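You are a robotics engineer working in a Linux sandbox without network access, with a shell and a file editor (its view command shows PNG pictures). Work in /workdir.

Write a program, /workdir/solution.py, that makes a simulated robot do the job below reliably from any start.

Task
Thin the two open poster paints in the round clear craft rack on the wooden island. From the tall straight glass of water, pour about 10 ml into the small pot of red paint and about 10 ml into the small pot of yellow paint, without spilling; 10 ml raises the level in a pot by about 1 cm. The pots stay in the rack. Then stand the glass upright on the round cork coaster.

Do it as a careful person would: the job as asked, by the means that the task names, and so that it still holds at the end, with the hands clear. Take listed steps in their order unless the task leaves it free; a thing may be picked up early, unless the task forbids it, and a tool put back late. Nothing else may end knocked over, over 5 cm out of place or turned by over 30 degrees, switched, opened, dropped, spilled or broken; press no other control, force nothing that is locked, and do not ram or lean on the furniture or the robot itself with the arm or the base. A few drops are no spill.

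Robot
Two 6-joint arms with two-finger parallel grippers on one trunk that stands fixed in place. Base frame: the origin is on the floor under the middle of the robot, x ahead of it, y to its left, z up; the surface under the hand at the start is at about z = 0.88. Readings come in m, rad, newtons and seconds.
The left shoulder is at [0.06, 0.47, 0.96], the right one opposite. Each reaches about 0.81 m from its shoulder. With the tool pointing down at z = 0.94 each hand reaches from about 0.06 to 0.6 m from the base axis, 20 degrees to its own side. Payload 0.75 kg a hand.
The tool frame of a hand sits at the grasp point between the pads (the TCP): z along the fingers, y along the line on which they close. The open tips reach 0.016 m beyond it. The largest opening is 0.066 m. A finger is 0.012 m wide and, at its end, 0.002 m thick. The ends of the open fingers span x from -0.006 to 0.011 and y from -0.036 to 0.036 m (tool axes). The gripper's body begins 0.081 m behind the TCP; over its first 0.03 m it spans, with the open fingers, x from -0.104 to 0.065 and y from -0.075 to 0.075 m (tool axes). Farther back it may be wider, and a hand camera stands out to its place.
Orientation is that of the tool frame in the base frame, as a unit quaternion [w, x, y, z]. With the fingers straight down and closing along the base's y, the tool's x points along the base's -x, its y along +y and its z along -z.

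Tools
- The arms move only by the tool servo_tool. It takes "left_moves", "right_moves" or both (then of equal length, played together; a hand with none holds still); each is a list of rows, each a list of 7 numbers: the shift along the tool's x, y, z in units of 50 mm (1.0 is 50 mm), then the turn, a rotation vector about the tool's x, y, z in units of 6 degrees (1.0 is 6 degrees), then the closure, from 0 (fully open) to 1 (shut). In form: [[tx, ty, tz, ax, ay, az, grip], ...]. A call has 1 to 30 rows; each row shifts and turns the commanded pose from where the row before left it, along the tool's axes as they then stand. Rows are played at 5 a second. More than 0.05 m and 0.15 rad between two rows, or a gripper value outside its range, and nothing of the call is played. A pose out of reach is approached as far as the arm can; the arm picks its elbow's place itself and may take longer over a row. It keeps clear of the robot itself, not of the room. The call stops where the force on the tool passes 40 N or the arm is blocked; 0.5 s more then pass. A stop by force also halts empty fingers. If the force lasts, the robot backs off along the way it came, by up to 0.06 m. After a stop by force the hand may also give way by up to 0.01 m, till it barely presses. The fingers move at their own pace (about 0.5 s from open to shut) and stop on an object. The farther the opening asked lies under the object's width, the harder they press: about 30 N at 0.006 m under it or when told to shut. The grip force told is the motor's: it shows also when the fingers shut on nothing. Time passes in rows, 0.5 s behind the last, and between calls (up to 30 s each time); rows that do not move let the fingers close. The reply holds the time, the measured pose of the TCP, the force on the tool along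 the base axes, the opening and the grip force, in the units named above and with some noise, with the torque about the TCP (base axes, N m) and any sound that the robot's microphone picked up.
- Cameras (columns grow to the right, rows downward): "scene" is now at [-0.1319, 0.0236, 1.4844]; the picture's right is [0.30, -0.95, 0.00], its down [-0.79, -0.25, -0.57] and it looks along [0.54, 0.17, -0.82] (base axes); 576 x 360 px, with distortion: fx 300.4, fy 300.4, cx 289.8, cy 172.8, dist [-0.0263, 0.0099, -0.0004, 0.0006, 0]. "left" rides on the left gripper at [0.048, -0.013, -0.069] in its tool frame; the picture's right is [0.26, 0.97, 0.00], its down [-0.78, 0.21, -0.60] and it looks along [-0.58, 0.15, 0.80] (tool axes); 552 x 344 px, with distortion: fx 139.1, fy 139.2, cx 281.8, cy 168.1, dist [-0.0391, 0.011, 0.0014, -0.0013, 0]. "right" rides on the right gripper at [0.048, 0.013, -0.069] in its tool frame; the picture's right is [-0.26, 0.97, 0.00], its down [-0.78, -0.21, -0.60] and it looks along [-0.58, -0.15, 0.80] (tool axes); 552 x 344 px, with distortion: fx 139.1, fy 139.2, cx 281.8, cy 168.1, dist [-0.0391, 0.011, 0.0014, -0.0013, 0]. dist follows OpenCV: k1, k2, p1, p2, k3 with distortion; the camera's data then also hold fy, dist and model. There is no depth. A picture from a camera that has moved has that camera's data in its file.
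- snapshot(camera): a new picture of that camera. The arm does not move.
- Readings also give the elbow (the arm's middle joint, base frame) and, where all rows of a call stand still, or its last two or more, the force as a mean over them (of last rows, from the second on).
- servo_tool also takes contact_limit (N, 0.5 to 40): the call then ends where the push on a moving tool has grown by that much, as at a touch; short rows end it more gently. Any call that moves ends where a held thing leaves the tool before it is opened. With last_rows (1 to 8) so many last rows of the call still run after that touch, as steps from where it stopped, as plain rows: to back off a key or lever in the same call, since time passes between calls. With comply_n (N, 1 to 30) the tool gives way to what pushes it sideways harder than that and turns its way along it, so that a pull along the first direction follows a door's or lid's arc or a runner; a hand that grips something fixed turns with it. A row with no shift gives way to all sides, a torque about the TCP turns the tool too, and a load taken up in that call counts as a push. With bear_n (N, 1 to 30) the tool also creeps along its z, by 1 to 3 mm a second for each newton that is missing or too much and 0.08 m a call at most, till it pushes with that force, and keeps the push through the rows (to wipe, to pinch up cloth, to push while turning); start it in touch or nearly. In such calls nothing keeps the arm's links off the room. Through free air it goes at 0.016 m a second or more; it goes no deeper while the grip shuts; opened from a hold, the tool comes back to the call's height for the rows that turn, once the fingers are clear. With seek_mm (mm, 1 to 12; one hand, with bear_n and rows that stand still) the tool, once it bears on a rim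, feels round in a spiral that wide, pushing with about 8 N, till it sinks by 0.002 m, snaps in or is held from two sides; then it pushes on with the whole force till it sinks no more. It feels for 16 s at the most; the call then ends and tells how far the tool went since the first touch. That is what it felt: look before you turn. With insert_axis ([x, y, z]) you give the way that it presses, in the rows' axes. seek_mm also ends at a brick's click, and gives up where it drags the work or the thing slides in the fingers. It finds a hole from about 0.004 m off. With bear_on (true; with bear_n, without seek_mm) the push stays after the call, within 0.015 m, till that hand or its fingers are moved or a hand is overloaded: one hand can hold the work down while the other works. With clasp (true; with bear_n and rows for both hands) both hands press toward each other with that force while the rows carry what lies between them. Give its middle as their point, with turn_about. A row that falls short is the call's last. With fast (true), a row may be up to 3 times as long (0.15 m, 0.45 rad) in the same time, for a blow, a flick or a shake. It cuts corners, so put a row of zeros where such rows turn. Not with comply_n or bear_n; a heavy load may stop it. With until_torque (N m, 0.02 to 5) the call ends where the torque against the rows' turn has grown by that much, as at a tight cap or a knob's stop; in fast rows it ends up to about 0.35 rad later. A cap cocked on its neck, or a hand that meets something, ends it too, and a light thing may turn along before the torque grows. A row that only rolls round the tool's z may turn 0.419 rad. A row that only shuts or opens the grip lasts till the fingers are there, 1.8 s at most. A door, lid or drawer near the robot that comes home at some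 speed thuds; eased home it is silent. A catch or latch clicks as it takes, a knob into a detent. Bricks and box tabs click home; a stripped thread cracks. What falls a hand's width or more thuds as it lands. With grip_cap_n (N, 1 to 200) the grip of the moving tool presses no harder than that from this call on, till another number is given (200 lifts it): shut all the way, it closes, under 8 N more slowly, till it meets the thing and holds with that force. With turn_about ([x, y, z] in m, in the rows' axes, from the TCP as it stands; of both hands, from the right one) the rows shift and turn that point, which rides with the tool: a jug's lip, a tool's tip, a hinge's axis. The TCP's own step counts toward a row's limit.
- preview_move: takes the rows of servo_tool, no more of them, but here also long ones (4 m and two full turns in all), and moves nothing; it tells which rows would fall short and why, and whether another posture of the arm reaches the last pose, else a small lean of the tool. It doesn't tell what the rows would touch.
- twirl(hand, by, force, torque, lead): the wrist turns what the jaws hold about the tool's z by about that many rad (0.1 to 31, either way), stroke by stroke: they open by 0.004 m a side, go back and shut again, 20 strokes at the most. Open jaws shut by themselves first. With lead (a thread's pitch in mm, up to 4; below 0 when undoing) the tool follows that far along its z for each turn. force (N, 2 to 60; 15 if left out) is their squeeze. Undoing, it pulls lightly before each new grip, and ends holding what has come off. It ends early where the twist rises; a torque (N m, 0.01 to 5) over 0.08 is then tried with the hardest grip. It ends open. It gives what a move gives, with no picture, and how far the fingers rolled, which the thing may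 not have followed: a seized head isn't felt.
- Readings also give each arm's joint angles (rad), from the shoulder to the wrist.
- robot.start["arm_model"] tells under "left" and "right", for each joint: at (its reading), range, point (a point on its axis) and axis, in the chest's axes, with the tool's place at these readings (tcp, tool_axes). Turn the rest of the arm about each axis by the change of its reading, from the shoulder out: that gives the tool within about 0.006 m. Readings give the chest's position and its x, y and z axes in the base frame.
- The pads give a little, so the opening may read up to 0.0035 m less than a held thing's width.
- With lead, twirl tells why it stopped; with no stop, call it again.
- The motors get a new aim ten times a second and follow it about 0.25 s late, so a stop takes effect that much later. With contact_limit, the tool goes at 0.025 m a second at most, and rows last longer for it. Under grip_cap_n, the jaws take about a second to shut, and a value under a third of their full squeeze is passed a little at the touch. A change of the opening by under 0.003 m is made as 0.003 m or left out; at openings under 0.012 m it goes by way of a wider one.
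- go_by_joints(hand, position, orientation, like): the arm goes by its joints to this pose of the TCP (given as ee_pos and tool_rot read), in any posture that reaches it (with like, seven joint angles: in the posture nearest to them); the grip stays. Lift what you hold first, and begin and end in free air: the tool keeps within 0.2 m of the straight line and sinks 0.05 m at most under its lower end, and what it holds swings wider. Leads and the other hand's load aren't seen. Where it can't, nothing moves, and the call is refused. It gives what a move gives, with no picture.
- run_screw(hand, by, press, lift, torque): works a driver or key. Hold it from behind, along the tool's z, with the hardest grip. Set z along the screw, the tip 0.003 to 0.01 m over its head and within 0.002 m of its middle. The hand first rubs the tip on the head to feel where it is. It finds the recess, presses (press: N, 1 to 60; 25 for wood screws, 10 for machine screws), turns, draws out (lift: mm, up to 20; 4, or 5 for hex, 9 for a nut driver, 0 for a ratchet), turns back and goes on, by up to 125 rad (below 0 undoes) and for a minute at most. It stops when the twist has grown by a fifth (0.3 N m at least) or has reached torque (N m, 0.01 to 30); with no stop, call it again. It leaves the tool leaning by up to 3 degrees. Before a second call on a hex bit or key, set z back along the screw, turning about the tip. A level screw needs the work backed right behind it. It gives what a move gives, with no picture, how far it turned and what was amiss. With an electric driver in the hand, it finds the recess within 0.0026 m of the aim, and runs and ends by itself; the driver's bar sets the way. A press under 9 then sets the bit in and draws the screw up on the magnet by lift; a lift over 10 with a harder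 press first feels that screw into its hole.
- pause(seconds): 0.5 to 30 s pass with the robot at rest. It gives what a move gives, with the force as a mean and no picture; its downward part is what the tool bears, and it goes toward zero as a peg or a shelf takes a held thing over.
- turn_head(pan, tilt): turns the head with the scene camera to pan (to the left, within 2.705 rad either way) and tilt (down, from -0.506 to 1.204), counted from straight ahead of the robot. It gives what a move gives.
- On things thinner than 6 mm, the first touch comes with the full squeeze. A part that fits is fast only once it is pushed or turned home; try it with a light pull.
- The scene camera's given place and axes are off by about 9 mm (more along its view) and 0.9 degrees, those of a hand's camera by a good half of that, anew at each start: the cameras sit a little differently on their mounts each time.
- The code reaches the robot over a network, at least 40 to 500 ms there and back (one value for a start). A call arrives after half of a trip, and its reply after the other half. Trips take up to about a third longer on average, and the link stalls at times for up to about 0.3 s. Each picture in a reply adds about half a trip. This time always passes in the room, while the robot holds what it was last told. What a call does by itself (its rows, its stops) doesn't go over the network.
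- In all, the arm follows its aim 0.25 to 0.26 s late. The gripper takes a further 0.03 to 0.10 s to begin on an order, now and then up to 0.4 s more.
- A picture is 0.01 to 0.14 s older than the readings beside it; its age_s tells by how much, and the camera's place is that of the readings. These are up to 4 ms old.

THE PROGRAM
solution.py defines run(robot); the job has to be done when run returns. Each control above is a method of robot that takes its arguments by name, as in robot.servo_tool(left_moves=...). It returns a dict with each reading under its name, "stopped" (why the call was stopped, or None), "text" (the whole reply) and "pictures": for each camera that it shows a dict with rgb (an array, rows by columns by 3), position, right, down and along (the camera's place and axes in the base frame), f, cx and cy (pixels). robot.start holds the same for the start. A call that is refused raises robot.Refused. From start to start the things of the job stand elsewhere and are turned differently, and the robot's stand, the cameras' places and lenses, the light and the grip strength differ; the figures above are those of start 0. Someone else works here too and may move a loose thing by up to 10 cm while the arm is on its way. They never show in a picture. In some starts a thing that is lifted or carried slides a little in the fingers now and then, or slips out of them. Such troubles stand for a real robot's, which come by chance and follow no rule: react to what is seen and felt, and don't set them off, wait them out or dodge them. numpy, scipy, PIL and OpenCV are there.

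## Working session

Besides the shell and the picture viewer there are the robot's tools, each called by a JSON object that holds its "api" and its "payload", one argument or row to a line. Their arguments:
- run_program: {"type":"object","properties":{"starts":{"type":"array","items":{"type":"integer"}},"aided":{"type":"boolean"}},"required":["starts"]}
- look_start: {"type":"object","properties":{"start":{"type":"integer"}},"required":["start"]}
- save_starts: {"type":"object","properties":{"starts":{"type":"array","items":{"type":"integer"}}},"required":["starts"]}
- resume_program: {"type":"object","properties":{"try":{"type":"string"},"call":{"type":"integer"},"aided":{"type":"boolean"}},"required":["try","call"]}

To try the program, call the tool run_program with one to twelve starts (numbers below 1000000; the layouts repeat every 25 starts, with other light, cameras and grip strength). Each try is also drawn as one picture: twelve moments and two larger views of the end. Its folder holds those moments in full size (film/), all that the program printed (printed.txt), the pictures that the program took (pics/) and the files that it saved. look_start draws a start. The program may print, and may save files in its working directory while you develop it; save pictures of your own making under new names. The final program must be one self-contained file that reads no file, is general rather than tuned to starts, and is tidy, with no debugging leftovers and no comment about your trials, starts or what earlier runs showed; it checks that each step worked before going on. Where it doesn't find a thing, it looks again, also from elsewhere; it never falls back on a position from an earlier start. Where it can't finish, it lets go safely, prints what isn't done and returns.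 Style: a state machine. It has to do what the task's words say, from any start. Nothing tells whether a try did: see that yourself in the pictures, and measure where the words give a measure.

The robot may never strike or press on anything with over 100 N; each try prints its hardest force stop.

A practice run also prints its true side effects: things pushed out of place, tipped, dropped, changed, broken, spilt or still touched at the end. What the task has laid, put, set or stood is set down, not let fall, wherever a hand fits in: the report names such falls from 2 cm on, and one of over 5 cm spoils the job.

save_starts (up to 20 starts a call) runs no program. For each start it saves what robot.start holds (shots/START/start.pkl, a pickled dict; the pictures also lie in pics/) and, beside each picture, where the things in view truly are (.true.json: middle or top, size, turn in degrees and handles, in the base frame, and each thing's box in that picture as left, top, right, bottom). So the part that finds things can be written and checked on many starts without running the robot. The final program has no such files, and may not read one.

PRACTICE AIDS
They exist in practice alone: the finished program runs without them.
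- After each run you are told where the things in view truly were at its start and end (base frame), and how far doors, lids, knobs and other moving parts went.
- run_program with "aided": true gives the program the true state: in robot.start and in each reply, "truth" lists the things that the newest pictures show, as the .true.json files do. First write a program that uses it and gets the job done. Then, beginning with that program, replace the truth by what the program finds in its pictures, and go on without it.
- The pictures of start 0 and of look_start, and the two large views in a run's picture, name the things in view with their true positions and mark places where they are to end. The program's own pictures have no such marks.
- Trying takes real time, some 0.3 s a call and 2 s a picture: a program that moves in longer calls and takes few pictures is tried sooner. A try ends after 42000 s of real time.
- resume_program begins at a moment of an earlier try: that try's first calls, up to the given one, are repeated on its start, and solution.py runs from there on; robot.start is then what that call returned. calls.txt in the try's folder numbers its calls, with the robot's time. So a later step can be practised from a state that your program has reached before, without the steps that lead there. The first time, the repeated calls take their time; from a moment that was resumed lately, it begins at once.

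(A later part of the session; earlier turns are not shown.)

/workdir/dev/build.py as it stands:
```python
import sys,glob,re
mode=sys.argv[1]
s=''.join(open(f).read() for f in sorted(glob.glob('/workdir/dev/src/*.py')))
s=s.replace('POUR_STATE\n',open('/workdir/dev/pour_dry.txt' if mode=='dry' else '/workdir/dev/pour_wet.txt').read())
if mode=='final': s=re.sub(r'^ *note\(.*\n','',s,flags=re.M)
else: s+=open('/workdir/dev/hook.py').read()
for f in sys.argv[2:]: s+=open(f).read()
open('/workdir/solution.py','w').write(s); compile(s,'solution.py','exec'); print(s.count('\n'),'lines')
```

```bash
cd /workdir; cat dev/src/60_job.py; cat dev/pour_dry.txt; cat dev/hook.py
```

```text
# ---------------------------------------------------------------- the job

HEAD_POSES = ((-0.05, 0.85), (-0.4, 0.75), (0.3, 0.9), (-0.15, 0.6), (-0.2, 1.1))
GLASS_SEEN, COASTER_SEEN, RIM_SEEN, POT_SEEN = 0.62, 0.35, 0.1, 0.35
MOST_TROUBLES = 10


class Job:
    """The state machine. Each state is a method that returns the next state, or None at the end.

    survey -> choose -> take -> choose -> aim -> pour -> choose -> ... -> set_on_coaster -> finish

    Where one arm does not reach both the glass and the next place, hand_over stands the glass
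    on the table for the other one. A state that raises Trouble leads to recover.
    """

    def __init__(self, robot):
        self.robot = robot
        self.arms = {hand: Arm(robot, hand) for hand in SIDE}
        self.world, self.bare = None, []
        self.arm, self.hold, self.up = None, None, UP
        self.to_thin, self.pourers, self.gauges, self.missed = ["red", "yellow"], {}, {}, []
        self.way = self.mouth = self.pot_up = None
        self.on_coaster, self.troubles = False, 0

    def run(self):
        state = self.survey
        while state is not None:
            note("STATE", state.__name__)
            try:
                state = state()
            except (Trouble, self.robot.Refused) as trouble:
                print(f"{state.__name__}: {trouble}")
                self.troubles += 1
                state = self.recover if self.troubles < MOST_TROUBLES else self.give_up

    # ------------------------------------------------------------ states

    def survey(self):
        """With both arms out of the way, finds the rack, the glass and the coaster with the head's camera."""
        for arm in self.arms.values():
            self.park(arm)
        known, self.world = self.world, None
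        for view in self.head_views():
            rack = None if self.world else find_rack(view)
            if rack:
                self.world, self.bare = World(*rack), bare_spots(view)
            if self.world and self.world.glass is None:
                foot, score = find_glass(view, self.world.pivot)
                note("glass", foot, score)
                self.world.glass = foot if score > GLASS_SEEN else None
            if self.world and self.world.coaster is None:
                spot, score = find_coaster(view, self.world.pivot)
                note("coaster", spot, score)
                self.world.coaster = spot if score > COASTER_SEEN else None
            if self.world and self.world.glass is not None and self.world.coaster is not None:
                return self.choose
        if self.world and self.world.glass is not None:
            return self.choose
        self.world = known
        raise Trouble("the rack or the standing glass was not found")

    def choose(self):
        """Decides which arm does what next."""
        hand = self.pourer(self.to_thin[0]) if self.to_thin else "right"
        if self.hold is None:
            self.arm = self.arms[hand]
            if self.stance_score(hand, self.world.glass) < 0.014:
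                self.arm = max(self.arms.values(), key=lambda arm: self.stance_score(arm.hand, self.world.glass))
            return self.take
        if self.arm.hand != hand:
            return self.hand_over
        return self.aim if self.to_thin else self.set_on_coaster

    def take(self):
        """Takes the glass under its rim and lifts it."""
        arm, world = self.arm, self.world
        rim, axis = self.sight_glass(self.taking_stance())
        stance = self.taking_stance()
        self.go(arm, stance.before)
        for distance in (0.05, 0.037, 0.037, 0.037, 0.0):
            rim, axis = self.standing_rim(rim, axis, 0.015)
            axes = turn_onto(UP, axis) @ standing_pose(USUAL_HOLD, world.glass, stance.azimuth)[1]
            place = rim - axes @ USUAL_HOLD.rim
            arm.settle(stand_off(place, stance.azimuth, distance), axes, tries=1 if distance else 2, pace=0.2)
        rim, axis = self.standing_rim(rim, axis, 0.006)
        if norm(rim - arm.place - arm.axes @ USUAL_HOLD.rim) > 0.01:
            raise Trouble("the glass is not between the fingers")
        self.hold = Hold((rim - arm.place) @ arm.axes, axis @ arm.axes)
        arm.set_grip(1.0)
        self.check_hold()
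        self.up, self.on_coaster = arm.axes @ self.hold.axis, False
        world.shift((arm.place + arm.axes @ self.hold.rim - GLASS_HEIGHT * UP - world.glass) * UP)
        self.home, world.glass = world.glass - world.offset, None
        for rise in (0.025, LIFT - 0.025):
            arm.glide(arm.place + rise * UP, arm.axes)
            self.check_hold()
        return self.choose

    def aim(self):
        """Brings the glass, tilted short of pouring, to the pot, correcting by the pot's picture on the way down."""
        arm, colour = self.arm, self.to_thin[0]
        way = self.pouring_way(colour)
        self.go(arm, way.hover)
        mouth, up = self.sight_pot(colour, way), UP
        self.world.shift(mouth - self.world.pots[colour])
        way = self.pouring_way(colour, near=way)
        for above in (0.06, 0.025, 0.008, 0.0, 0.0, 0.0, 0.0):
            place, axes = pouring_pose(self.hold, mouth, way.azimuth, way.spin, way.height + above, up)
            arm.settle(place, tilted(self.hold, axes, way.spin, READY_TILT, up), tries=1 if above else 2)
            view = self.check_hold()
            mouth, axis, seen = fit_pot(view, colour, mouth, up, 0.012)
            note("pot", colour, mouth * 1e3, axis[:2] / DEG, seen)
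            if seen < POT_SEEN:
                raise Trouble(f"the {colour} pot was lost from sight")
            up = unit(up + axis)
            miss = self.lip_miss(way, mouth, up)
            note("miss", miss * 1e3)
            if above == 0 and norm(miss[:2]) < 0.002 and abs(miss[2]) < 0.0025:
                break
        if norm(miss) > 0.005:
            raise Trouble(f"the lip could not be brought over the {colour} pot")
        self.way, self.mouth, self.pot_up = way, mouth, up
        return self.pour

POUR_STATE

    def hand_over(self):
        """Stands the glass on bare table where the other arm can take it."""
        arm, world = self.arm, self.world
        other = "left" if arm.hand == "right" else "right"
        spots = np.vstack([self.home, self.bare]) + world.offset
        clear = norm((spots - world.pivot)[:, :2]) > RACK_RADIUS + 0.065
        if world.coaster is not None:
            clear &= norm((spots - world.coaster)[:, :2]) > COASTER_RADIUS + 0.06
        clear &= (spots[:, 0] < world.pivot[0] + 0.03) & (spots[:, 1] < world.pivot[1])
        clear[0] = True
        spots = spots[clear]
        scores = [min(self.stance_score(hand, spot) for hand in (arm.hand, other)) - 0.01 * norm(spot - spots[0])
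                  for spot in spots]
        foot = spots[np.argmax(scores)]
        note("relay", foot, max(scores), len(spots))
        if max(scores) < 0:
            raise Trouble("there is no bare place on the table that both arms reach")
        stance = self.setting_stance(foot)
        self.go(arm, stance.above)
        self.set_down(foot, stance)
        return self.survey

    def set_on_coaster(self):
        """Stands the glass on the middle of the coaster."""
        arm, world = self.arm, self.world
        if world.coaster is None:
            self.find_coaster_again()
        stance = self.setting_stance(world.coaster)
        self.go(arm, stance.above)
        for reach, height in ((0.12, 0.07), (0.025, 0.035), (0.012, 0.03)):
            spot, score = find_coaster(self.check_hold(), world.pivot, world.coaster, reach, world.coaster[2])
            note("coaster", spot * 1e3, score)
            if score < 0.15:
                self.find_coaster_again()
                raise Trouble("the coaster is not under the glass")
            moved, world.coaster = norm(spot - world.coaster), spot
            if moved > 0.04:
                return self.set_on_coaster
            arm.settle(*self.upright_pose(spot + height * UP, stance.azimuth), tries=2)
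        view = self.set_down(world.coaster, stance)
        spot, score = find_coaster(view, world.pivot, world.glass, 0.04, world.glass[2])
        note("placed", (spot - world.glass) * 1e3, score)
        if score > 0.15 and norm((spot - world.glass)[:2]) > 0.02:
            raise Trouble("the glass stands off the coaster's middle")
        self.on_coaster = True
        return self.finish

    def recover(self):
        """Backs away from whatever went wrong and starts again from a fresh look."""
        arm = self.arm
        if self.hold is not None:
            self.rise()
            self.check_hold()
            return self.choose
        if arm is not None and arm.place[2] < TABLE + 0.19:
            arm.set_grip(0.0)
            arm.glide(arm.place - STAND_OFF * arm.axes[:, 2], arm.axes)
        return self.survey

    def give_up(self):
        """Sets the glass down where it came from, if it is still held."""
        try:
            if self.hold is not None:
                self.rise()
                foot = self.home + self.world.offset
                stance = self.setting_stance(foot)
                self.go(self.arm, stance.above)
                self.set_down(foot, stance)
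        except (Trouble, self.robot.Refused) as trouble:
            print(f"give_up: {trouble}")
        return self.finish

    def finish(self):
        """Takes the hands away and tells what is not done."""
        for arm in self.arms.values():
            try:
                if self.hold is None or arm is not self.arm:
                    self.park(arm)
            except (Trouble, self.robot.Refused) as trouble:
                print(f"finish: {trouble}")
        undone = [f"the {colour} paint has not got its 10 ml" for colour in self.missed + self.to_thin]
        undone += [] if self.on_coaster else ["the glass is not on the coaster"]
        print("Not done: " + "; ".join(undone) if undone else "Both paints are thinned and the glass is on the coaster.")

    # ------------------------------------------------------------ choices

    def pourer(self, colour):
        """The hand that pours into a pot: the right one, which also reaches the coaster, unless the left does far better."""
        if colour not in self.pourers:
            scores = {hand: max((way.score for way in plan_pours(self.world, hand, USUAL_HOLD, colour)), default=-1)
                      for hand in SIDE}
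            note("pourer", colour, scores)
            if max(scores.values()) == -1:
                raise Trouble(f"neither arm reaches the {colour} pot")
            left_holds = self.hold is not None and self.arm.hand == "left"
            self.pourers[colour] = "right" if scores["right"] + (0.003 if left_holds else 0.007) > scores["left"] else "left"
        return self.pourers[colour]

    def stance_score(self, hand, foot):
        return max((way.score for way in plan_stances(self.world, hand, USUAL_HOLD, foot)), default=-1)

    def taking_stance(self):
        """The stance for taking the glass that leaves the wrist wound the right way for the pours to come."""
        arm = self.arm
        pours = [plan_pours(self.world, arm.hand, USUAL_HOLD, colour) for colour in self.to_thin
                 if self.pourer(colour) == arm.hand]

        def worth(stance):
            total = stance.score - 0.001 * effort(arm.q, stance.before)
            for ways in pours:
                total += max((way.score - 0.002 * effort(stance.above, way.hover) for way in ways[:40]
                              if same_winding(stance.above, way.hover)), default=-0.03)
            return total

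        stances = plan_stances(self.world, arm.hand, USUAL_HOLD, self.world.glass)
        if not stances:
            raise Trouble("the glass cannot be reached")
        note("stance", max(stances, key=worth))
        return max(stances, key=worth)

    def setting_stance(self, foot):
        arm = self.arm
        stances = [way for way in plan_stances(self.world, arm.hand, self.hold, foot) if same_winding(arm.q, way.above)]
        if not stances:
            raise Trouble("the place for the glass cannot be reached")
        return max(stances, key=lambda way: way.score - 0.002 * effort(arm.q, way.above))

    def pouring_way(self, colour, near=None):
        arm = self.arm
        ways = [way for way in plan_pours(self.world, arm.hand, self.hold, colour) if same_winding(arm.q, way.hover)
                and (near is None or way.flip == near.flip and np.abs(way.hover - near.hover).max() < 0.5)]
        if not ways and near is None:
            self.pourers[colour] = "left" if arm.hand == "right" else "right"
            raise Trouble(f"the {arm.hand} arm has no clear way to the {colour} pot")
        way = max(ways, key=lambda way: way.score - 0.001 * effort(arm.q, way.hover), default=near)
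        note("way", way.azimuth / DEG, way.spin / DEG, way.height, way.flip, way.score * 1e3)
        return way

    # ------------------------------------------------------------ looking

    def head_views(self):
        for pan, tilt in HEAD_POSES:
            self.robot.turn_head(pan=pan, tilt=tilt)
            yield View(self.robot.snapshot(camera="scene")["pictures"]["scene"])

    def find_coaster_again(self):
        """Looks for the coaster with the head's camera while the glass is held out of the way."""
        arm, world = self.arm, self.world
        aside = [inverse(arm.hand, *standing_pose(self.hold, shoulder(arm.hand) + [0.36, 0, 0.1], azimuth), flip)[0]
                 for azimuth, flip in grid((-0.6, 0.6), (1, -1))]
        self.go(arm, min((q for q in aside if same_winding(arm.q, q)), key=lambda q: effort(arm.q, q)))
        for view in self.head_views():
            spot, score = find_coaster(view, world.pivot - world.offset)
            note("coaster again", spot, score)
            if score > COASTER_SEEN:
                world.coaster = spot + world.offset
                return
        raise Trouble("the coaster was not found")

    def sight_glass(self, stance):
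        """Finds the glass anew from above with the hand's camera, and returns its rim and axis."""
        arm, world = self.arm, self.world
        looks = [inverse(arm.hand, world.glass + 0.26 * UP - back * heading(stance.azimuth),
                         side_grip_axes(stance.azimuth, pitch * DEG), stance.flip)
                 for back, pitch in ((0.13, 40), (0.11, 30), (0.09, 20), (0.07, 12))]
        looks = [q for q, spare in looks if spare > 0.01 and same_winding(q, stance.before) and q[2] < 2.6
                 and ((q > JOINT_LOW + 0.1) & (q < JOINT_HIGH - 0.1)).all() and world.clearance(arm.hand, q) > 0.035]
        for look in looks[:2] or [stance.above]:
            self.go(arm, look)
            view = arm.look()
            foot, score = find_glass(view, world.pivot, world.glass, 0.14)
            rim, axis, seen = fit_rim(view, foot + GLASS_HEIGHT * UP, UP, 0.02)
            note("sight", (foot - world.glass) * 1e3, score, (rim - foot) * 1e3, axis[:2] / DEG, seen)
            if score > 0.5 and seen > RIM_SEEN:
                break
        else:
            raise Trouble("the hand's camera does not show the glass")
        foot = at_height(rim, world.glass[2])
        pot, score = find_pot(view, "yellow", world.pots["yellow"], 0.06)
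        note("anchor", (pot - world.pots["yellow"]) * 1e3, score)
        if score > 0.25:
            world.shift((pot - world.pots["yellow"]) * [1, 1, 0])
        elif norm(foot - world.glass) < 0.045:
            world.shift(foot - world.glass)
        world.glass = foot
        return rim, axis

    def standing_rim(self, rim, axis, reach):
        """Rim and axis of the standing glass, measured anew."""
        view = self.arm.look()
        self.last_view = view
        rim, new_axis, seen = fit_rim(view, rim, axis, reach)
        note("rim", rim * 1e3, new_axis[:2] / DEG, seen, water_shows(view, rim, new_axis))
        if seen < RIM_SEEN or angle_between(new_axis, UP) > 12 * DEG or not water_shows(view, rim, new_axis):
            raise Trouble("the glass does not stand where it was seen")
        self.world.glass = at_height(rim, self.world.glass[2])
        return rim, unit(axis + new_axis)

    def check_hold(self, view=None):
        """Makes sure that the glass is in the fingers and measures how it sits there. Returns the picture."""
        arm = self.arm
        if not 0.05 < arm.gap < 0.064:
            self.hold = None
            raise Trouble("the glass is not in the fingers")
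        view = view or arm.look()
        for reach in (0.0, 0.012, 0.025):
            rim, axis, seen = fit_rim(view, arm.place + arm.axes @ self.hold.rim, arm.axes @ self.hold.axis, reach)
            note("hold", (rim - arm.place) @ arm.axes * 1e3, axis @ arm.axes / DEG, seen)
            if seen > 0.2:
                self.hold = Hold((rim - arm.place) @ arm.axes, axis @ arm.axes)
                return view
        raise Trouble("the rim of the held glass was not found")

    def sight_pot(self, colour, way):
        """The pot's mouth as the hand's camera finds it from high above."""
        arm = self.arm
        start = arm.place
        for back in (0.0, 0.03, -0.02):
            arm.settle(start - back * heading(way.azimuth), arm.axes, tries=1)
            mouth, _, seen = fit_pot(self.check_hold(), colour, self.world.pots[colour], UP, 0.05)
            note("sight pot", (mouth - self.world.pots[colour]) * 1e3, seen)
            if seen > POT_SEEN:
                return mouth
        raise Trouble(f"the hand's camera does not show the {colour} pot")

    def lip_miss(self, way, mouth, up):
        """How far the lip would be from its planned place if the glass were now rolled to the tilt for pouring."""
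        axes = tilted(self.hold, self.arm.axes, way.spin, POUR_TILT, up)
        axis = axes @ self.hold.axis
        lip = self.arm.place + axes @ self.hold.rim - GLASS_RADIUS * unit(across(up, axis))
        return lip - (mouth + way.height * up - LIP_BACK * unit(across(axis, up)))

    # ------------------------------------------------------------ moving

    def go(self, arm, goal):
        hold = self.hold if arm is self.arm else None
        route = plan_route(self.world, arm.hand, hold, arm.q, goal)
        note("route", arm.hand, arm.q, route)
        if route is None:
            raise Trouble(f"the {arm.hand} arm has no clear way")
        arm.travel(route, 1.0 if hold is None else 0.7)

    def park(self, arm):
        if arm.place[2] < TABLE + 0.24:
            arm.glide(at_height(arm.place, TABLE + 0.25), arm.axes, 0.7)
        if np.abs(arm.q - PARKED).max() > 0.15:
            if self.world is None:
                arm.travel([PARKED])
            else:
                self.go(arm, PARKED)

    def rise(self):
        """Takes the held glass straight up and clear of the rack, rolling it back from a pouring tilt."""
        arm = self.arm
        axes = arm.axes
        if self.way is not None and angle_between(axes @ self.hold.axis, UP) > READY_TILT + DEG:
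            axes = tilted(self.hold, axes, self.way.spin, READY_TILT)
            arm.glide(arm.place + 0.005 * UP, axes, 1.0)
        top = TABLE + 0.21 + self.world.offset[2]
        if arm.place[2] < top - 0.02:
            arm.glide(arm.place + 0.035 * UP, axes)
            back = across(axes @ self.hold.axis, UP) * HOVER_BACK
            if self.way is not None and angle_between(axes @ self.hold.axis, UP) > HOVER_TILT:
                axes = tilted(self.hold, axes, self.way.spin, HOVER_TILT)
            arm.glide(at_height(arm.place - back, top), axes, 0.5)

    def upright_pose(self, foot, azimuth):
        """Tool pose for the glass upright on a spot, by the vertical that was measured when it was taken."""
        axes = turn_onto(UP, self.up) @ standing_pose(self.hold, foot, azimuth)[1]
        return foot + GLASS_HEIGHT * self.up - axes @ self.hold.rim, axes

    def set_down(self, foot, stance):
        """Lowers the glass until the table bears it, lets go and backs away. Returns a picture of the standing glass."""
        arm = self.arm
        self.check_hold()
        arm.settle(*self.upright_pose(foot + 0.03 * UP, stance.azimuth), tries=2)
        place, axes = self.upright_pose(foot, stance.azimuth)
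        arm.glide(place + 0.018 * UP, axes, 0.15)
        stalled = 0
        while stalled < 2:
            height, (aim_place, aim_axes) = arm.place[2], forward(arm.hand, arm.aim)[:2]
            arm.play(np.array([arm.solve(aim_place - s * UP, aim_axes) for s in (0.002, 0.004, 0.006)]))
            note("lower", (arm.place - place) * 1e3)
            stalled = stalled + 1 if height - arm.place[2] < 0.002 and arm.place[2] < place[2] + 0.02 else 0
            if arm.place[2] < place[2] - 0.03 or aim_place[2] < place[2] - 0.07:
                raise Trouble("the glass did not come to stand")
        rim, axis = arm.place + arm.axes @ self.hold.rim, arm.axes @ self.hold.axis
        arm.set_grip(0.0)
        self.hold, self.world.glass = None, at_height(rim, foot[2])
        arm.glide(stand_off(arm.place, stance.azimuth, STAND_OFF), arm.axes, 0.2)
        rim, axis = self.standing_rim(rim, axis, 0.015)
        self.world.glass = rim - GLASS_HEIGHT * axis
        return self.last_view


def run(robot):
    Job(robot).run()
    def pour(self):
        self.arm.look()
        note("dry", self.to_thin[0], angle_between(self.arm.axes @ self.hold.axis, self.pot_up) / DEG)
        self.to_thin.pop(0)
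        self.rise()
        return self.choose


# ---- dev hook
import pickle, time, traceback
np.set_printoptions(precision=3, suppress=True, linewidth=220)
_LOG = []; _T0 = time.time(); _now = [0]
def note(*a):
    a = [round(float(x), 3) if isinstance(x, (float, np.floating)) else x for x in a]
    _LOG.append(("note", a))
    with open("say.txt", "a") as f: print("%6.1f %4.0f #%d" % (_now[0], time.time() - _T0, len(_LOG)), *a, file=f)
class _Proxy:
    def __init__(s, r): s._r = r; s.start = r.start; s.Refused = r.Refused; _LOG.append(("start", r.start))
    def __getattr__(s, n):
        def call(**k):
            rep = getattr(s._r, n)(**k); _now[0] = rep.get("t", _now[0]); _LOG.append((n, k, rep)); return rep
        return call
_look = Arm.look
def _look2(self):
    v = _look(self); _LOG.append(("view", self.hand, v.place, v.axes, self.q.copy())); return v
Arm.look = _look2
def run(robot):
    try: Job(_Proxy(robot)).run()
    except Exception:
        note(traceback.format_exc()); print(traceback.format_exc()[-400:])
    pickle.dump([e if e[0] != "note" else ("note", [x if not isinstance(x, tuple) else tuple(x) for x in e[1]]) for e in _LOG], open("log.pkl", "wb"))
```

```bash
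cd /workdir; python dev/build.py dry; cat dev/ld.py; ls runs | tail -5
```

```text
1268 lines
import sys,time,pickle,json,glob; sys.path.insert(0,'/workdir/dev')
for _f in sorted(glob.glob('/workdir/dev/src/[1-5]*.py')): exec(open(_f).read())
from layouts import layout
np.set_printoptions(precision=1,suppress=True,linewidth=200)
def loadpic(f):
    d=json.load(open(f.replace('.png','.json'))); d['rgb']=cv2.imread(f)[...,::-1].copy(); return d
def draw(view,sets,scale=2):
    im=cv2.resize(view.rgb[...,::-1],None,fx=scale,fy=scale,interpolation=cv2.INTER_CUBIC)
    for X,c in sets:
        for u in view.project(np.atleast_2d(X)): cv2.circle(im,tuple(((u+0.5)*scale).astype(int)),1,c,-1)
    return im
def tile(ims,cols,out='/workdir/dev/s.png'):
    ims=list(ims)
    while len(ims)%cols: ims.append(ims[0]*0)
    cv2.imwrite(out,np.vstack([np.hstack(ims[i:i+cols]) for i in range(0,len(ims),cols)]))
def note(*a): pass
010_start9
011_start9
012_start9
013_start9
014_start9
```

{"api": "run_program", "payload": {
  "starts": [9],
  "aided": true
}}

```text
start 9: the program ran to its end; ended at 169 s after 62 calls; force stops 11, the hardest at 40 N; side effects: highball is still touched; picture: runs/015_start9/film.png
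truly, at the start (base frame, m): tall glass middle [0.483, -0.159, 0.955], turned -110.0 degrees; poster paint pot middle [0.335, 0.108, 0.92], turned -90.0 degrees; poster paint pot middle [0.35, -0.03, 0.92], turned -90.0 degrees; coaster middle [0.599, -0.369, 0.883], turned 61.0 degrees; art brush middle [0.422, -0.067, 0.967], turned -90.0 degrees; wooden craft stick middle [0.4, -0.023, 0.983], turned -90.0 degrees; wooden craft stick middle [0.411, -0.024, 0.983], turned -90.0 degrees; wooden craft stick middle [0.422, -0.025, 0.984], turned -90.0 degrees; wooden craft stick middle [0.433, -0.025, 0.984], turned -90.0 degrees; paint pot lid middle [0.35, 0.31, 0.886], turned -90.0 degrees; paint pot lid middle [0.326, 0.013, 0.951], turned -90.0 degrees; paint pot lid middle [0.367, 0.03, 0.951], turned -90.0 degrees; poster paint pot middle [0.326, 0.013, 0.92], turned -90.0 degrees; glue cap middle [0.457, 0.031, 1.023], turned -90.0 degrees; green pencil middle [0.467, -0.007, 0.971], turned -90.0 degrees; paint pot lid middle [0.35, 0.25, 0.886], turned -90.0 degrees
truly, at the end (base frame, m): tall glass middle [0.245, 0.154, 0.949], turned -130.0 degrees; poster paint pot middle [0.335, 0.108, 0.92], turned -90.0 degrees; poster paint pot middle [0.35, -0.03, 0.92], turned -90.0 degrees; coaster middle [0.599, -0.369, 0.883], turned 61.0 degrees; paint pot lid middle [0.319, 0.06, 0.951], turned -90.0 degrees; poster paint pot middle [0.319, 0.06, 0.92], turned -90.0 degrees; paint pot lid middle [0.326, 0.013, 0.951], turned -90.0 degrees; paint pot lid middle [0.367, 0.03, 0.951], turned -90.0 degrees; poster paint pot middle [0.326, 0.013, 0.92], turned -90.0 degrees; craft glue bottle middle [0.421, 0.138, 0.954], turned -90.0 degrees; glue cap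 middle [0.421, 0.138, 1.029], turned -90.0 degrees; paint pot lid middle [0.35, 0.25, 0.886], turned -90.0 degrees; poster paint pot middle [0.367, 0.03, 0.92], turned -90.0 degrees; tacky glue bottle middle [0.427, 0.07, 0.956], turned -90.0 degrees; glue cap middle [0.427, 0.07, 1.029], turned -90.0 degrees; paint pot lid middle [0.35, 0.31, 0.886], turned -90.0 degrees
truly, parts that move: craft turntable turns from 0 (shut) to 360 (open) degrees: -0 at the start, -0 to -0 on the way, -0 at the end
aim: the right arm was stopped (stopped in row 7 (right hand): the force on the tool passed its limit at 40 N (the readings are from after the stop); the commanded pose is now the measured one)
aim: the right arm was stopped (stopped in row 8 (right hand): the force on the tool passed its limit at 40 N (the readings are from after the stop); the commanded pose is now the measured one)
aim: the right arm was stopped (stopped in row 10 (right hand): the force on the tool passed its limit at 40 N (the readings are from after the stop); the commanded pose is now the measured one)
aim: the right arm was stopped (stopped in row 5 (right hand): the force on the tool passed its limit at 40 N (the readings are from after the stop); the commanded pose is now the measured one)
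recover: the right arm was stopped (stopped in row 22 (right hand): the force on the tool passed its limit at 40 N (the readings are from after the stop); the commanded pose is now the measured one)
recover: the right arm was stopped (stopped in row 30 (right hand): the force on the tool passed its limit at 40 N (the readings are from after the stop); the commanded pose is now the measured one)
recover: the right arm was stopped (stopped in row 30 (right hand): the force on the tool passed its limit at 40 N (the readings are from after the stop); the commanded pose is now the measured one)
recover: the right arm was stopped (stopped in row 8 (right hand): the force on the tool passed its limit at 40 N (the readings are from after the stop); the commanded pose is now the measured one)
recover: the right arm was stopped (stopped in row 28 (right hand): the force on the tool passed its limit at 40 N (the readings are from after the stop); the commanded pose is now the measured one)
recover: the right arm was stopped (stopped in row 4 (right hand): the force on the tool passed its limit at 40 N (the readings are from after the stop); the commanded pose is now the measured one)
give_up: the right arm was stopped (stopped in row 10 (right hand): the force on the tool passed its limit at 40 N (the readings are from after the stop); the commanded pose is now the measured one)
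Not done: the red paint has not got its 10 ml; the yellow paint has not got its 10 ml; the glass is not on the coaster
```

```bash
cd /workdir; cut -c1-260 runs/015_start9/say.txt | head -110
```

```text
   0.0    0 #2 STATE survey
   3.6    3 #4 play right 15 [-0.028 -0.188  1.145  0.023  1.908 -0.016] [-24.5  25.    0.   23.    4.  -11. ] 0.066 None
   5.3    4 #6 play left 6 [ 0.002 -0.195  1.159 -0.002  1.901  0.002] [ 2. -8. 14. -2.  1.  2.] 0.066 None
   6.4    6 #9 rack 0.667 0.429 0.374 0.017
   6.4    6 #10 glass [ 0.493 -0.142  0.88 ] 1.096
   6.4    6 #11 coaster [ 0.606 -0.348  0.886] 0.704
   6.4    6 #12 STATE choose
   6.4    7 #13 pourer red {'right': np.float64(0.007552201415031393), 'left': np.float64(0.012093916085365568)}
   6.4    7 #14 STATE take
   6.4    8 #15 pourer yellow {'right': np.float64(0.007046367123358568), 'left': np.float64(0.011675527825407924)}
   6.4    8 #16 stance Stance(azimuth=np.float64(0.4363323129985824), flip=np.float64(1.0), before=array([ 0.837,  0.052,  2.28 , -2.46 ,  0.651, -0.485]), above=array([ 0.761,  0.077,  1.902, -2.087,  0.367, -0.955]), score=np.float64(0.023810902350709606))
   6.4    8 #17 route right [-0.028 -0.188  1.145  0.023  1.908 -0.016] [array([ 0.868, -0.286,  1.844, -0.457,  0.813, -2.527])]
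  15.8   14 #19 play right 30 [ 0.545 -0.257  1.58  -0.291  1.229 -1.555] [-9.208 16.235 -4.596 12.154  5.987 -6.862] 0.066 None
  20.7   18 #21 play right 22 [ 0.897 -0.291  1.848 -0.487  0.805 -2.513] [-2.726 20.027 -6.128  1.336  4.225  3.315] 0.066 None
  20.7   19 #23 mount right [ 48.849  15.198 -69.165]
  20.7   19 #25 sight [ -8.75 -13.75   0.  ] 1.038 [ -3.079  -1.943 157.405] [-0.977  0.825] 0.454
  20.7   19 #26 anchor [ -1.5 -28.5   0. ] 0.199
  20.7   20 #27 stance Stance(azimuth=np.float64(0.4363323129985824), flip=np.float64(1.0), before=array([ 0.831, -0.002,  2.351, -2.483,  0.661, -0.462]), above=array([ 0.751,  0.018,  1.977, -2.137,  0.367, -0.905]), score=np.float64(0.024))
  20.7   20 #28 route right [ 0.897 -0.291  1.848 -0.487  0.805 -2.513] [array([ 1.017, -0.18 ,  2.218, -1.902,  0.8  , -1.124]), array([ 0.831, -0.002,  2.351, -2.483,  0.661, -0.462])]
  25.9   24 #30 play right 17 [ 1.019 -0.182  2.218 -1.895  0.798 -1.121] [-0.577 -7.785 -6.392  8.711  2.459 -3.446] 0.066 None
  28.1   26 #32 play right 8 [ 0.827 -0.005  2.354 -2.489  0.663 -0.456] [  2.516 -10.943  -2.98    2.438   4.108   2.69 ] 0.066 None
  28.1   26 #35 rim [ 473.819 -156.306 1030.174] [-0.038  0.31 ] 0.277 True
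  29.8   28 #37 play right 5 [ 0.824  0.052  2.3   -2.494  0.663 -0.475] [  0.079 -11.29    6.266  -0.128  -8.384   4.701] 0.066 None
  29.8   28 #40 rim [ 475.253 -154.761 1029.717] [-0.509  0.209] 0.346 True
  31.3   29 #42 play right 4 [ 0.81   0.101  2.253 -2.519  0.654 -0.445] [ 0.077 -9.048  7.231 -4.102 -6.006 -0.457] 0.066 None
  31.3   30 #45 rim [ 475.506 -156.238 1029.518] [0.721 0.768] 0.321 True
  32.6   31 #47 play right 3 [ 0.805  0.096  2.251 -2.505  0.644 -0.461] [-0.862 21.399  5.06  -8.33  -4.858  4.891] 0.066 None
  32.6   32 #50 rim [ 476.656 -155.364 1029.334] [-0.021  0.173] 0.338 True
  33.9   33 #52 play right 3 [ 0.805  0.096  2.25  -2.506  0.646 -0.452] [-1.025 20.418  8.608  6.949 -4.096 -7.192] 0.066 None
  33.9   34 #55 rim [ 477.041 -155.259 1029.046] [-0.289 -0.036] 0.366 True
  36.6   36 #57 play right 10 [ 0.768  0.204  2.121 -2.571  0.627 -0.41 ] [ 2.101 -9.138  7.198  1.808  2.518  1.642] 0.066 None
  37.7   37 #59 play right 3 [ 0.764  0.208  2.121 -2.557  0.621 -0.428] [ 1.064 -9.674  5.789  2.667  3.132  2.477] 0.066 None
  37.7   38 #62 rim [ 478.408 -155.049 1028.308] [-0.622  0.355] 0.404 True
  39.5   39 #64 play right 4 [ 0.764  0.209  2.119 -2.56   0.621 -0.429] [ 1.064 -8.674  3.789 -0.333  3.132  1.477] 0.06 None
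  39.5   40 #67 hold [ 33.375   0.275 -10.354] [ 55.888   0.311 -12.62 ] 0.395
  41.1   42 #69 play right 5 [ 0.763  0.176  2.098 -2.485  0.548 -0.51 ] [ 0.064 40.254 11.495 -4.871 -2.767  7.359] 0.06 None
  41.1   43 #72 hold [ 33.429   0.435 -10.099] [ 55.789   0.813 -13.027] 0.411
  46.2   49 #74 play right 22 [ 0.761  0.033  1.993 -2.114  0.384 -0.923] [ -1.936  36.841  15.679 -10.012   1.851  12.235] 0.06 None
  46.2   50 #77 hold [33.219  0.314 -9.918] [ 55.619   0.344 -13.756] 0.426
  46.2   50 #78 STATE choose
  46.2   50 #79 STATE aim
  46.2   50 #80 way -40.0 45.0 0.013 1.0 10.174
  46.2   51 #81 route right [ 0.761  0.033  1.993 -2.114  0.384 -0.923] [array([ 0.86 ,  0.123,  1.469, -1.531,  0.869, -1.326]), array([ 1.254,  0.471,  0.608, -0.648,  0.958, -1.608]), array([ 1.326,  0.752,  0.469, -0.249,  1.198, -1.874])]
  51.1   56 #83 play right 17 [ 0.859  0.112  1.471 -1.52   0.862 -1.333] [ -6.564   0.197  17.261   0.517 -12.762   5.45 ] 0.06 None
  57.1   64 #85 play right 27 [ 1.26   0.475  0.606 -0.658  0.976 -1.62 ] [-0.215  4.196 15.044 -9.316  5.449 -6.14 ] 0.06 None
  60.8   69 #87 play right 16 [ 1.326  0.764  0.445 -0.25   1.203 -1.878] [ -0.374  16.547  -8.639 -10.626  10.299 -10.552] 0.06 None
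  60.8   70 #90 hold [ 33.362   0.656 -10.494] [ 55.291   1.125 -14.98 ] 0.474
  60.8   70 #91 sight pot [14.07   2.771 -5.87 ] 0.667
  60.8   70 #92 way -44.0 50.0 0.017 1.0 8.61
  63.2   73 #94 play right 30 [ 1.321  0.75   0.531 -0.26   1.161 -1.859] [  54.14   185.838 -398.609   37.23   333.746 -223.839] 0.06 stopped in row 7 (right hand): the force on the tool passed its limit at 40 N (the readings are from after the stop); the com
  63.2   73 #95 STATE recover
  63.2   74 #98 hold [ 33.419   0.63  -10.419] [ 55.213   1.328 -15.25 ] 0.476
  63.2   74 #99 STATE choose
  63.2   74 #100 STATE aim
  63.2   74 #101 way -40.0 45.0 0.013 1.0 9.454
  63.2   74 #102 route right [ 1.321  0.75   0.531 -0.26   1.161 -1.859] [array([ 1.293,  0.783,  0.43 , -0.197,  1.193, -1.935])]
  64.9   76 #104 play right 3 [ 1.288  0.763  0.44  -0.185  1.183 -1.927] [ 1.323 -3.226  1.786  0.998  0.63  -2.262] 0.06 None
  64.9   77 #107 hold [ 33.328   0.63  -10.667] [ 55.461   0.892 -14.358] 0.467
  64.9   77 #108 sight pot [-1.649  0.551  1.155] 0.606
  64.9   77 #109 way -44.0 50.0 0.017 1.0 8.603
  67.5   80 #111 play right 30 [ 1.286  0.754  0.522 -0.197  1.133 -1.906] [  19.493  167.039 -388.684  104.02   296.581 -257.067] 0.06 stopped in row 8 (right hand): the force on the tool passed its limit at 40 N (the readings are from after the stop); the co
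  67.5   80 #112 STATE recover
  67.5   81 #115 hold [ 33.219   0.417 -10.867] [ 55.033   0.672 -15.927] 0.449
  67.5   81 #116 STATE choose
  67.5   81 #117 STATE aim
  67.5   81 #118 way -68.0 70.0 0.021 1.0 8.706
  67.5   81 #119 route right [ 1.286  0.754  0.522 -0.197  1.133 -1.906] [array([ 1.399,  0.875,  0.458, -0.902,  1.006, -1.167])]
  71.0   86 #121 play right 13 [ 1.401  0.895  0.429 -0.89   1.016 -1.182] [ -3.279  16.878 -26.76   20.849  18.652 -27.227] 0.06 None
  71.0   86 #124 hold [ 33.257   0.838 -11.056] [ 55.777   1.012 -13.068] 0.545
  71.0   87 #125 sight pot [-1.148  0.617  5.603] 0.621
  71.0   87 #126 way -64.0 70.0 0.021 1.0 8.31
  73.9   90 #128 play right 30 [ 1.398  0.892  0.515 -0.913  0.99  -1.141] [  23.508  228.451 -417.908  168.606  180.489 -333.381] 0.06 stopped in row 10 (right hand): the force on the tool passed its limit at 40 N (the readings are from after the stop); the c
  73.9   90 #129 STATE recover
  80.4   98 #131 play right 30 [ 1.4    0.93   0.347 -0.866  1.061 -1.239] [  2.    -23.247  29.283  -6.797 -11.505  15.386] 0.06 None
  85.6  104 #133 play right 23 [ 1.4    0.967  0.265 -0.836  1.107 -1.293] [  2.    -11.795  42.44   -2.61  -12.32   19.01 ] 0.06 None
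  92.2  112 #135 play right 30 [ 1.438  0.995  0.264 -0.876  1.117 -1.244] [ 1.317 -0.402 25.76  -1.332 -2.11   9.114] 0.06 None
  93.1  114 #137 play right 2 [ 1.438  0.991  0.257 -0.88   1.11  -1.246] [ 0.951 -4.673 18.76  -4.998 -9.167  6.647] 0.06 None
  93.1  114 #140 hold [ 33.23    0.717 -11.355] [ 55.681   0.54  -13.494] 0.502
  93.1  114 #141 STATE choose
  93.1  114 #142 STATE aim
  93.1  115 #143 way -68.0 75.0 0.021 1.0 8.316
  93.1  115 #144 route right [ 1.438  0.991  0.257 -0.88   1.11  -1.246] [array([ 1.413,  0.868,  0.51 , -1.046,  0.973, -1.057])]
  95.1  117 #146 play right 5 [ 1.415  0.99   0.428 -0.99   1.025 -1.119] [  9.829 117.476 -72.982  51.205  43.205 -55.473] 0.06 stopped in row 5 (right hand): the force on the tool passed its limit at 40 N (the readings are from after the stop); the commanded
  95.1  117 #147 STATE recover
 101.7  125 #149 play right 30 [ 1.419  1.063  0.25  -0.918  1.114 -1.258] [  4.     -6.274  35.44   -7.322 -12.25   14.286] 0.06 None
 104.0  128 #151 play right 9 [ 1.419  1.063  0.265 -0.916  1.117 -1.26 ] [  4.      1.07   50.44   -8.215 -13.684  18.816] 0.06 None
 108.8  134 #153 play right 30 [ 1.436  1.058  0.318 -0.942  1.119 -1.223] [ -8.932  94.209  61.76   10.839 -13.942   5.309] 0.06 stopped in row 22 (right hand): the force on the tool passed its limit at 40 N (the readings are from after the stop); the command
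 108.8  134 #154 STATE recover
 115.2  142 #156 play right 30 [ 1.436  1.054  0.339 -0.93   1.133 -1.257] [  0.     32.281  82.76  -13.671 -25.369  24.425] 0.06 stopped in row 30 (right hand): the force on the tool passed its limit at 40 N (the readings are from after the stop); the command
 115.2  142 #157 STATE recover
 122.0  150 #159 play right 30 [ 1.438  1.091  0.34  -0.911  1.162 -1.29 ] [  2.     62.996  83.76   -9.561 -17.338  34.047] 0.06 stopped in row 30 (right hand): the force on the tool passed its limit at 40 N (the readings are from after the stop); the command
 122.0  150 #160 STATE recover
 128.6  158 #162 play right 30 [ 1.438  1.119  0.234 -0.873  1.223 -1.374] [  0.     59.75  -22.24    9.187   9.634 -12.593] 0.06 None
 130.5  161 #164 play right 8 [ 1.436  1.108  0.307 -0.897  1.199 -1.323] [ -2.     55.058  50.76  -16.703 -18.336  43.66 ] 0.06 stopped in row 8 (right hand): the force on the tool passed its limit at 40 N (the readings are from after the stop); the commanded
 130.5  161 #165 STATE recover
 137.1  169 #167 play right 30 [ 1.436  1.105  0.298 -0.88   1.232 -1.372] [  0.     -9.692  79.96   -2.27  -23.773  23.986] 0.06 None
 139.4  172 #169 play right 9 [ 1.436  1.103  0.288 -0.873  1.237 -1.395] [  0.     -4.236  69.96    2.952 -23.594   6.946] 0.06 None
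 145.5  179 #171 play right 30 [ 1.454  1.086  0.295 -0.86   1.306 -1.429] [ -5.204 111.052  34.2    14.109 -14.412  -6.073] 0.06 stopped in row 28 (right hand): the force on the tool passed its limit at 40 N (the readings are from after the stop); the command
 145.5  179 #172 STATE recover
 152.1  187 #174 play right 30 [ 1.454  1.08   0.244 -0.855  1.346 -1.464] [  0.     40.152 -16.8     2.832   3.48  -12.564] 0.06 None
 157.0  193 #176 play right 21 [ 1.454  1.073  0.211 -0.848  1.37  -1.492] [  0.     53.388 -49.8     6.021  14.188 -24.854] 0.06 None
 158.3  195 #178 play right 8 [ 1.459  1.075  0.346 -0.85   1.344 -1.449] [-22.415 143.189 100.4    -1.627 -99.651  90.486] 0.06 stopped in row 4 (right hand): the force on the tool passed its limit at 40 N (the readings are from after the stop); the commanded
 158.3  195 #179 STATE give_up
 164.8  203 #181 play right 30 [ 1.457  1.068  0.229 -0.834  1.422 -1.539] [ -2.     -1.344 -16.6     4.181   6.475 -17.483] 0.059 None
 166.4  205 #183 play right 5 [ 1.457  1.066  0.222 -0.834  1.426 -1.543] [ -2.     -0.302 -23.6     3.864   8.427 -19.212] 0.059 None
 169.1  209 #185 play right 13 [ 1.475  1.077  0.302 -0.833  1.459 -1.557] [-12.262 101.82   82.6     5.069 -62.616  43.941] 0.059 stopped in row 10 (right hand): the force on the tool passed its limit at 40 N (the readings are from after the stop); the comman
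 169.1  209 #186 STATE finish
```

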